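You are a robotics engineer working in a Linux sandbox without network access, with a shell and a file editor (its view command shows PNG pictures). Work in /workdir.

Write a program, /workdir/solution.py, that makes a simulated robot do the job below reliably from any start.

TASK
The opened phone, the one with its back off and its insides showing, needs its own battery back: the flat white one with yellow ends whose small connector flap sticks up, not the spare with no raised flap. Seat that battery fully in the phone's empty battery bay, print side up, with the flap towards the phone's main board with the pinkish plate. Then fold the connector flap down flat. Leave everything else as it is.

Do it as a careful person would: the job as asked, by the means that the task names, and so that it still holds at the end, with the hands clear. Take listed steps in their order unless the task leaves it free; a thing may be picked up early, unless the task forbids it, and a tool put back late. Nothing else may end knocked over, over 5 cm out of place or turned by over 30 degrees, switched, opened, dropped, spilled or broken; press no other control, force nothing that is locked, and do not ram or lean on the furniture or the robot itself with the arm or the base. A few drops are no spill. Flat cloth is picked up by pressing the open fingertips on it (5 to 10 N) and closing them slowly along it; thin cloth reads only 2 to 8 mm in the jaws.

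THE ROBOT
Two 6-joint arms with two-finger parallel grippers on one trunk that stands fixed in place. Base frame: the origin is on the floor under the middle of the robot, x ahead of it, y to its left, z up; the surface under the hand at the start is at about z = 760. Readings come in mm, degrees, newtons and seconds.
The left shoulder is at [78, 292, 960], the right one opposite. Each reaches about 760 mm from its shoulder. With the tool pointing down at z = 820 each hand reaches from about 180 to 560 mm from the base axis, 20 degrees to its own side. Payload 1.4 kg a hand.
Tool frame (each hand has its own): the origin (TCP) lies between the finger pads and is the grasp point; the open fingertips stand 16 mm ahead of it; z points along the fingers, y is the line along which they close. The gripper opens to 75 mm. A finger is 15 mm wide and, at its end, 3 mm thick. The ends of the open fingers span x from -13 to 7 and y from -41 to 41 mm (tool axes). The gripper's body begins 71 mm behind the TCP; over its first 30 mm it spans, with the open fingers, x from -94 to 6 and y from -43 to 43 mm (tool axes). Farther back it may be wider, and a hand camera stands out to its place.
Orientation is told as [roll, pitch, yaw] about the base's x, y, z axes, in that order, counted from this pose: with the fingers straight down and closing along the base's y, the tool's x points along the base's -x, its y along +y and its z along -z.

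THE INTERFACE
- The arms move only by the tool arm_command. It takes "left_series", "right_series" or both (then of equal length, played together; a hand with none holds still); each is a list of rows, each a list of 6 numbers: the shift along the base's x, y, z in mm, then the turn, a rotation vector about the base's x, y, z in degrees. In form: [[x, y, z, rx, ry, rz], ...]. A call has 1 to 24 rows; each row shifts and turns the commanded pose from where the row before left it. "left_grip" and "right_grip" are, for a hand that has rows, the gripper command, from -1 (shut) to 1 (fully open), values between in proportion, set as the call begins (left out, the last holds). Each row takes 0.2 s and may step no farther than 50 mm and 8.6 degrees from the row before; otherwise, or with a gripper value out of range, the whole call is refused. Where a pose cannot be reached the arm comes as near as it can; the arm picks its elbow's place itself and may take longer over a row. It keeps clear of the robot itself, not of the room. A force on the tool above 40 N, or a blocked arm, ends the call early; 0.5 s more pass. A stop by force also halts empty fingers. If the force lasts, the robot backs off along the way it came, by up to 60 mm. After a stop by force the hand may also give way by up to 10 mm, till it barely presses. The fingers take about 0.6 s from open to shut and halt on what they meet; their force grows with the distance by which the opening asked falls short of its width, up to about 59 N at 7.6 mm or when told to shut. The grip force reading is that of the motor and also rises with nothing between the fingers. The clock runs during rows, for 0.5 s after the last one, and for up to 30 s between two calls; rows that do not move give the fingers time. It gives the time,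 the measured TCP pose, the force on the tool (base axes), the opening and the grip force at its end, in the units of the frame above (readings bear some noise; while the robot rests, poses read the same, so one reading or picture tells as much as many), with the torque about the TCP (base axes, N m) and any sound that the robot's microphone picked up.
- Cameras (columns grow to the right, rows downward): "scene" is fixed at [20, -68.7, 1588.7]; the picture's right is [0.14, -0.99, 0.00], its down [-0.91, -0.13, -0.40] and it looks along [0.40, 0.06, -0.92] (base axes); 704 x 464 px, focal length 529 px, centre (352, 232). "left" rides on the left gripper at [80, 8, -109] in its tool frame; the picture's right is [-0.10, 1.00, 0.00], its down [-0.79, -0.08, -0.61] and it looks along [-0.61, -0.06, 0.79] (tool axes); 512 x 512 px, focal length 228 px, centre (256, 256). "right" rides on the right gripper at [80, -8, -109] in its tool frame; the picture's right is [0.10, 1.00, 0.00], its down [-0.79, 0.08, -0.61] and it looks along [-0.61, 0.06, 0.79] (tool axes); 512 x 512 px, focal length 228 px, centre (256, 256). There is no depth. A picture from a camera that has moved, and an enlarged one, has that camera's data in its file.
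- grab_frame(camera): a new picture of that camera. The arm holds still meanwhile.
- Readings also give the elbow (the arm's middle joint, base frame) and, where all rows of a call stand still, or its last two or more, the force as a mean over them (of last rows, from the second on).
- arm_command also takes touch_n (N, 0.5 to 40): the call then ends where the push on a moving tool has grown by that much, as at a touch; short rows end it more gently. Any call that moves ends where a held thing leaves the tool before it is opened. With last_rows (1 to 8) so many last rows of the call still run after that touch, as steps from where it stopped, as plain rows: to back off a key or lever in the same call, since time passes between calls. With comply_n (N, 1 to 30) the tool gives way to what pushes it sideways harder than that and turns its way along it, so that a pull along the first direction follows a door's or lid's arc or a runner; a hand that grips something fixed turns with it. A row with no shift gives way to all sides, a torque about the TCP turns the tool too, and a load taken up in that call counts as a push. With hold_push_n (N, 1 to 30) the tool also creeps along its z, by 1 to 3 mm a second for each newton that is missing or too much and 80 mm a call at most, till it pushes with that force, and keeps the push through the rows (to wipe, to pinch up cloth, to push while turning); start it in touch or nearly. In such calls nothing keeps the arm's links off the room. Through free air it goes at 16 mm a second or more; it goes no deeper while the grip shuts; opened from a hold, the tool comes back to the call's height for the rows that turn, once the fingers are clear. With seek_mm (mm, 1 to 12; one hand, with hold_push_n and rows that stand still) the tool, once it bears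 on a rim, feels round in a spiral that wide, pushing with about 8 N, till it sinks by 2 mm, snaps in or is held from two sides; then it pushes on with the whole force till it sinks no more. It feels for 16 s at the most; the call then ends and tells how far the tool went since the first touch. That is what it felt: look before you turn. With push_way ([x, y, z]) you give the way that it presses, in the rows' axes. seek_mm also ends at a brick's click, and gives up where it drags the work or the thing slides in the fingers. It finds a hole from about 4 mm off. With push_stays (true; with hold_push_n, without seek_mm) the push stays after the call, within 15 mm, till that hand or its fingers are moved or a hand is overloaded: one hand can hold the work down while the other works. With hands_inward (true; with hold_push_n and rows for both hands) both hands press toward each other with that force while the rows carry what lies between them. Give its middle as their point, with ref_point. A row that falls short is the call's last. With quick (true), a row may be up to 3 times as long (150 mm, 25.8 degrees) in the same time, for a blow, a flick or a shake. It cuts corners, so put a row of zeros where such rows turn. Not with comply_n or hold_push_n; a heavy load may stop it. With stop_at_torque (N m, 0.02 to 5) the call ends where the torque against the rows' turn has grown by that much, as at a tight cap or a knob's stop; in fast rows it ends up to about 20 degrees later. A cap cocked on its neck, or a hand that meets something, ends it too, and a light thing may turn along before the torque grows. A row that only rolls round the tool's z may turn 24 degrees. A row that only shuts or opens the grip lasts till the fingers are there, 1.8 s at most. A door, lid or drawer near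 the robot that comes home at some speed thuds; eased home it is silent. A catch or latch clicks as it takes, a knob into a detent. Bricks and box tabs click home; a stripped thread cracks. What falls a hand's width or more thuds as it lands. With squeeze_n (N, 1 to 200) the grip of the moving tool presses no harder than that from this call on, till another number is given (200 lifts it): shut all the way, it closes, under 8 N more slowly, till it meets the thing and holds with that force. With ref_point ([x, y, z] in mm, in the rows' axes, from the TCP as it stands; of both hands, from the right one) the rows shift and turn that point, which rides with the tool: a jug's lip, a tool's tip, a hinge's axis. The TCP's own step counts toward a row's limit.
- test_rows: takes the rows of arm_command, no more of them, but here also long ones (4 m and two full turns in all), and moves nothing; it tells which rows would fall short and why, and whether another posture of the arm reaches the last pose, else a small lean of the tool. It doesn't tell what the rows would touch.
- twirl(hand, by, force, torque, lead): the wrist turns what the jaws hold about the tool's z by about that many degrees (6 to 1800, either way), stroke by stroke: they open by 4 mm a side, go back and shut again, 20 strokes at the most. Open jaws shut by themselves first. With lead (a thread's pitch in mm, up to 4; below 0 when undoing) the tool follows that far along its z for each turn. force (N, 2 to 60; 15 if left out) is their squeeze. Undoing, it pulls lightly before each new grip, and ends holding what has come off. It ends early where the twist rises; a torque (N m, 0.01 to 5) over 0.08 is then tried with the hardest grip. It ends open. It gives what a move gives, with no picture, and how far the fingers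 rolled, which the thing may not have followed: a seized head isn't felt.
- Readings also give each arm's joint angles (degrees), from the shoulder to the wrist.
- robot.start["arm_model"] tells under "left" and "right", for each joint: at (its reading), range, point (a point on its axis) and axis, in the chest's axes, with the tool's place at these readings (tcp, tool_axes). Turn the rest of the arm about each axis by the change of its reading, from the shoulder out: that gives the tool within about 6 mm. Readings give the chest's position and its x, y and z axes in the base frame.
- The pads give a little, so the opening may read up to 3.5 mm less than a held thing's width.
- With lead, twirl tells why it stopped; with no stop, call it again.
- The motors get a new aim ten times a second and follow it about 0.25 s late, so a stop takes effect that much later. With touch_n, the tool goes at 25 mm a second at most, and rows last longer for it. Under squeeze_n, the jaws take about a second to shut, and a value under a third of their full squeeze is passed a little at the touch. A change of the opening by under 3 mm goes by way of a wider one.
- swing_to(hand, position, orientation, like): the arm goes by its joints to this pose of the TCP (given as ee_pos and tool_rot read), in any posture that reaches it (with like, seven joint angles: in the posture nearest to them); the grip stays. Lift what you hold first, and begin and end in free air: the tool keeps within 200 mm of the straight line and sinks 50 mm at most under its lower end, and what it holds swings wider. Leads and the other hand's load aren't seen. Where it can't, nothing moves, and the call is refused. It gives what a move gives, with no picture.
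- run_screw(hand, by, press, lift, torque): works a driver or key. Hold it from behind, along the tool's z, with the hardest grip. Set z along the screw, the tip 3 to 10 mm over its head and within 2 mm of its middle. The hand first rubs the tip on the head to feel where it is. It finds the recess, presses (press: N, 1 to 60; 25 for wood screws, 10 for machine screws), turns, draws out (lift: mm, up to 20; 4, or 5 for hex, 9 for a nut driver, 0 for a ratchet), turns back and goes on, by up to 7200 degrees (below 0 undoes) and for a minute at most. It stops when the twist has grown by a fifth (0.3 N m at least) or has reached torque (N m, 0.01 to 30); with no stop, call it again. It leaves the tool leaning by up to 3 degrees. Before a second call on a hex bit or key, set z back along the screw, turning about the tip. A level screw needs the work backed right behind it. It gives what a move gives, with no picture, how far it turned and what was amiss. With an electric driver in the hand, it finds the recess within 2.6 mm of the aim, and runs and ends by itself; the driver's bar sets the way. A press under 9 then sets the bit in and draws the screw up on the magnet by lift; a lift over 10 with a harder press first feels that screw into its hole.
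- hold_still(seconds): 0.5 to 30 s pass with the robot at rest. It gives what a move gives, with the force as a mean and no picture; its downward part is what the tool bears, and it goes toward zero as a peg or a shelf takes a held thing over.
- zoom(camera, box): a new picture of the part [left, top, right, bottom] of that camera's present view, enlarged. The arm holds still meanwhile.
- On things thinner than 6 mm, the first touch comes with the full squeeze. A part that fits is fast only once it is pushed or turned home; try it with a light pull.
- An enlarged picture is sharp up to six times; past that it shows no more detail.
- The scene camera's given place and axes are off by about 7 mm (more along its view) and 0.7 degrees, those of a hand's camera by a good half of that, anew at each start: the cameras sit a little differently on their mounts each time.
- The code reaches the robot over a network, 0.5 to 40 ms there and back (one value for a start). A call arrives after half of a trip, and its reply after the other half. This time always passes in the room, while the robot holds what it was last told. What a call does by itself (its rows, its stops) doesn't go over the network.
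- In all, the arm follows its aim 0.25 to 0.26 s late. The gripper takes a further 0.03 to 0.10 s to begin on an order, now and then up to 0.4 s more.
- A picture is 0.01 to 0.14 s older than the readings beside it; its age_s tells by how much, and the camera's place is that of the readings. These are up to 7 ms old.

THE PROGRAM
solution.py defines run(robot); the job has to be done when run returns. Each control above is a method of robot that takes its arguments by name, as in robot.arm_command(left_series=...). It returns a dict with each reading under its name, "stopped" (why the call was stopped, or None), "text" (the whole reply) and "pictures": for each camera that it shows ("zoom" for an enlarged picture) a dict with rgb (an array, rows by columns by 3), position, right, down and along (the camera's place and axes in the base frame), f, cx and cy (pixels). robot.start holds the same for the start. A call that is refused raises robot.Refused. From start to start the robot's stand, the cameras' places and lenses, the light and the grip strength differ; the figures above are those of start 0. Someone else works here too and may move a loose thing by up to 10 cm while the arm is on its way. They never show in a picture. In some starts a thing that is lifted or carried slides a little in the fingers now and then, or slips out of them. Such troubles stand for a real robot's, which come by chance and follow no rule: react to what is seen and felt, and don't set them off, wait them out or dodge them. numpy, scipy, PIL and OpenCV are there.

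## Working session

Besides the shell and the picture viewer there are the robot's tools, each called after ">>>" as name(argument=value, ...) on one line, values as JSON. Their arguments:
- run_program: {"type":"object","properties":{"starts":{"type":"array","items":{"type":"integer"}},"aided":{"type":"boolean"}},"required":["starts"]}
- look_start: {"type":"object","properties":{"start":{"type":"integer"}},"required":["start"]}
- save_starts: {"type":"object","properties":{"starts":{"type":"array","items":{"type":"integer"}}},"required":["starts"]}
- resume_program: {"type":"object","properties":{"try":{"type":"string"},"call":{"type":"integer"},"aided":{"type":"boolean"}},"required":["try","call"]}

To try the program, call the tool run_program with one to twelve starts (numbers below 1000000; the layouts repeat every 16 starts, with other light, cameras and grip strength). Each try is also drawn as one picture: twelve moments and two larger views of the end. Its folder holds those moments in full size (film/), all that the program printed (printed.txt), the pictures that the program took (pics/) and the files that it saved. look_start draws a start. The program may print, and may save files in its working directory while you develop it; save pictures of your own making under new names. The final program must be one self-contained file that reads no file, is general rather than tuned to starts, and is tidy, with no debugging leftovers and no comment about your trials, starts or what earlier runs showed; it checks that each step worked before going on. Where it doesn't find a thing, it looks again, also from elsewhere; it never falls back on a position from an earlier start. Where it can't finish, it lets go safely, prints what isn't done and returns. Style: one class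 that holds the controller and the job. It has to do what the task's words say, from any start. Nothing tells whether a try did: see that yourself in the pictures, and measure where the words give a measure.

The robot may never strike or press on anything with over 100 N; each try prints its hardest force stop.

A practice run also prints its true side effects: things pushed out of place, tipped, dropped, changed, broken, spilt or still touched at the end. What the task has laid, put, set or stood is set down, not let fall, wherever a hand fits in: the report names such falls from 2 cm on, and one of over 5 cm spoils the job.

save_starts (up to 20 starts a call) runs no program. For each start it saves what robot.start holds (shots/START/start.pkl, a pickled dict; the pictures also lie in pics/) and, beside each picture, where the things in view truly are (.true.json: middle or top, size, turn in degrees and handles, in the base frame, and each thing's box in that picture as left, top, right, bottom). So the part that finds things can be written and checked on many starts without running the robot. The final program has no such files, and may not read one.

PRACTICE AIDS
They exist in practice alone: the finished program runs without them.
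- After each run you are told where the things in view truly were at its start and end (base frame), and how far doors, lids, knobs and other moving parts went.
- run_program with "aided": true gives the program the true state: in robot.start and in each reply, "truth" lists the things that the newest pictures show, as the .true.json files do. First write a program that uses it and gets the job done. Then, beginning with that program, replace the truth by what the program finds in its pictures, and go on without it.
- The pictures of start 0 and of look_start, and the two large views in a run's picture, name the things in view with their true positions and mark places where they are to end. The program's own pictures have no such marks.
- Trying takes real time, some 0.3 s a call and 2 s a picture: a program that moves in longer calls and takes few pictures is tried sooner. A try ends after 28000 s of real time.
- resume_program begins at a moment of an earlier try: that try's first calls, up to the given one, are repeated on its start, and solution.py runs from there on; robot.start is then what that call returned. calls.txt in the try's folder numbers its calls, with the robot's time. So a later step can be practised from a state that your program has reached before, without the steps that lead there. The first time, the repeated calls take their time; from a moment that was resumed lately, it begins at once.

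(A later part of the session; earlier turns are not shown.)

View /tmp/end.png

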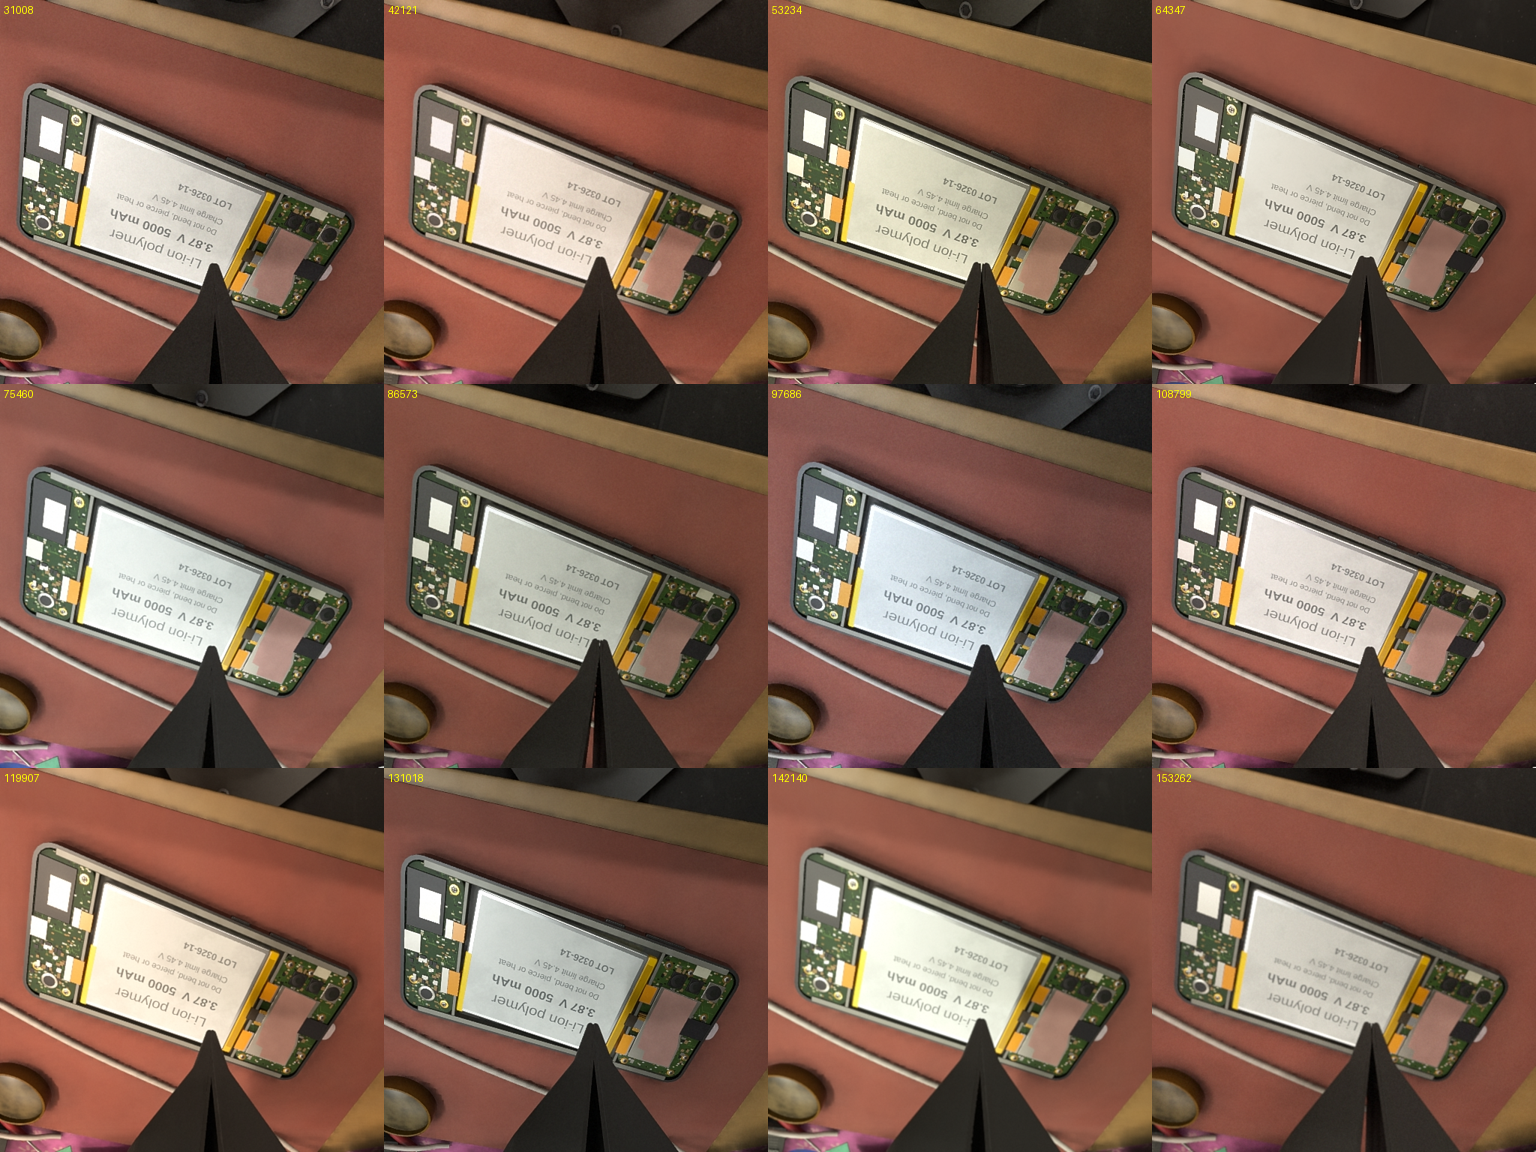

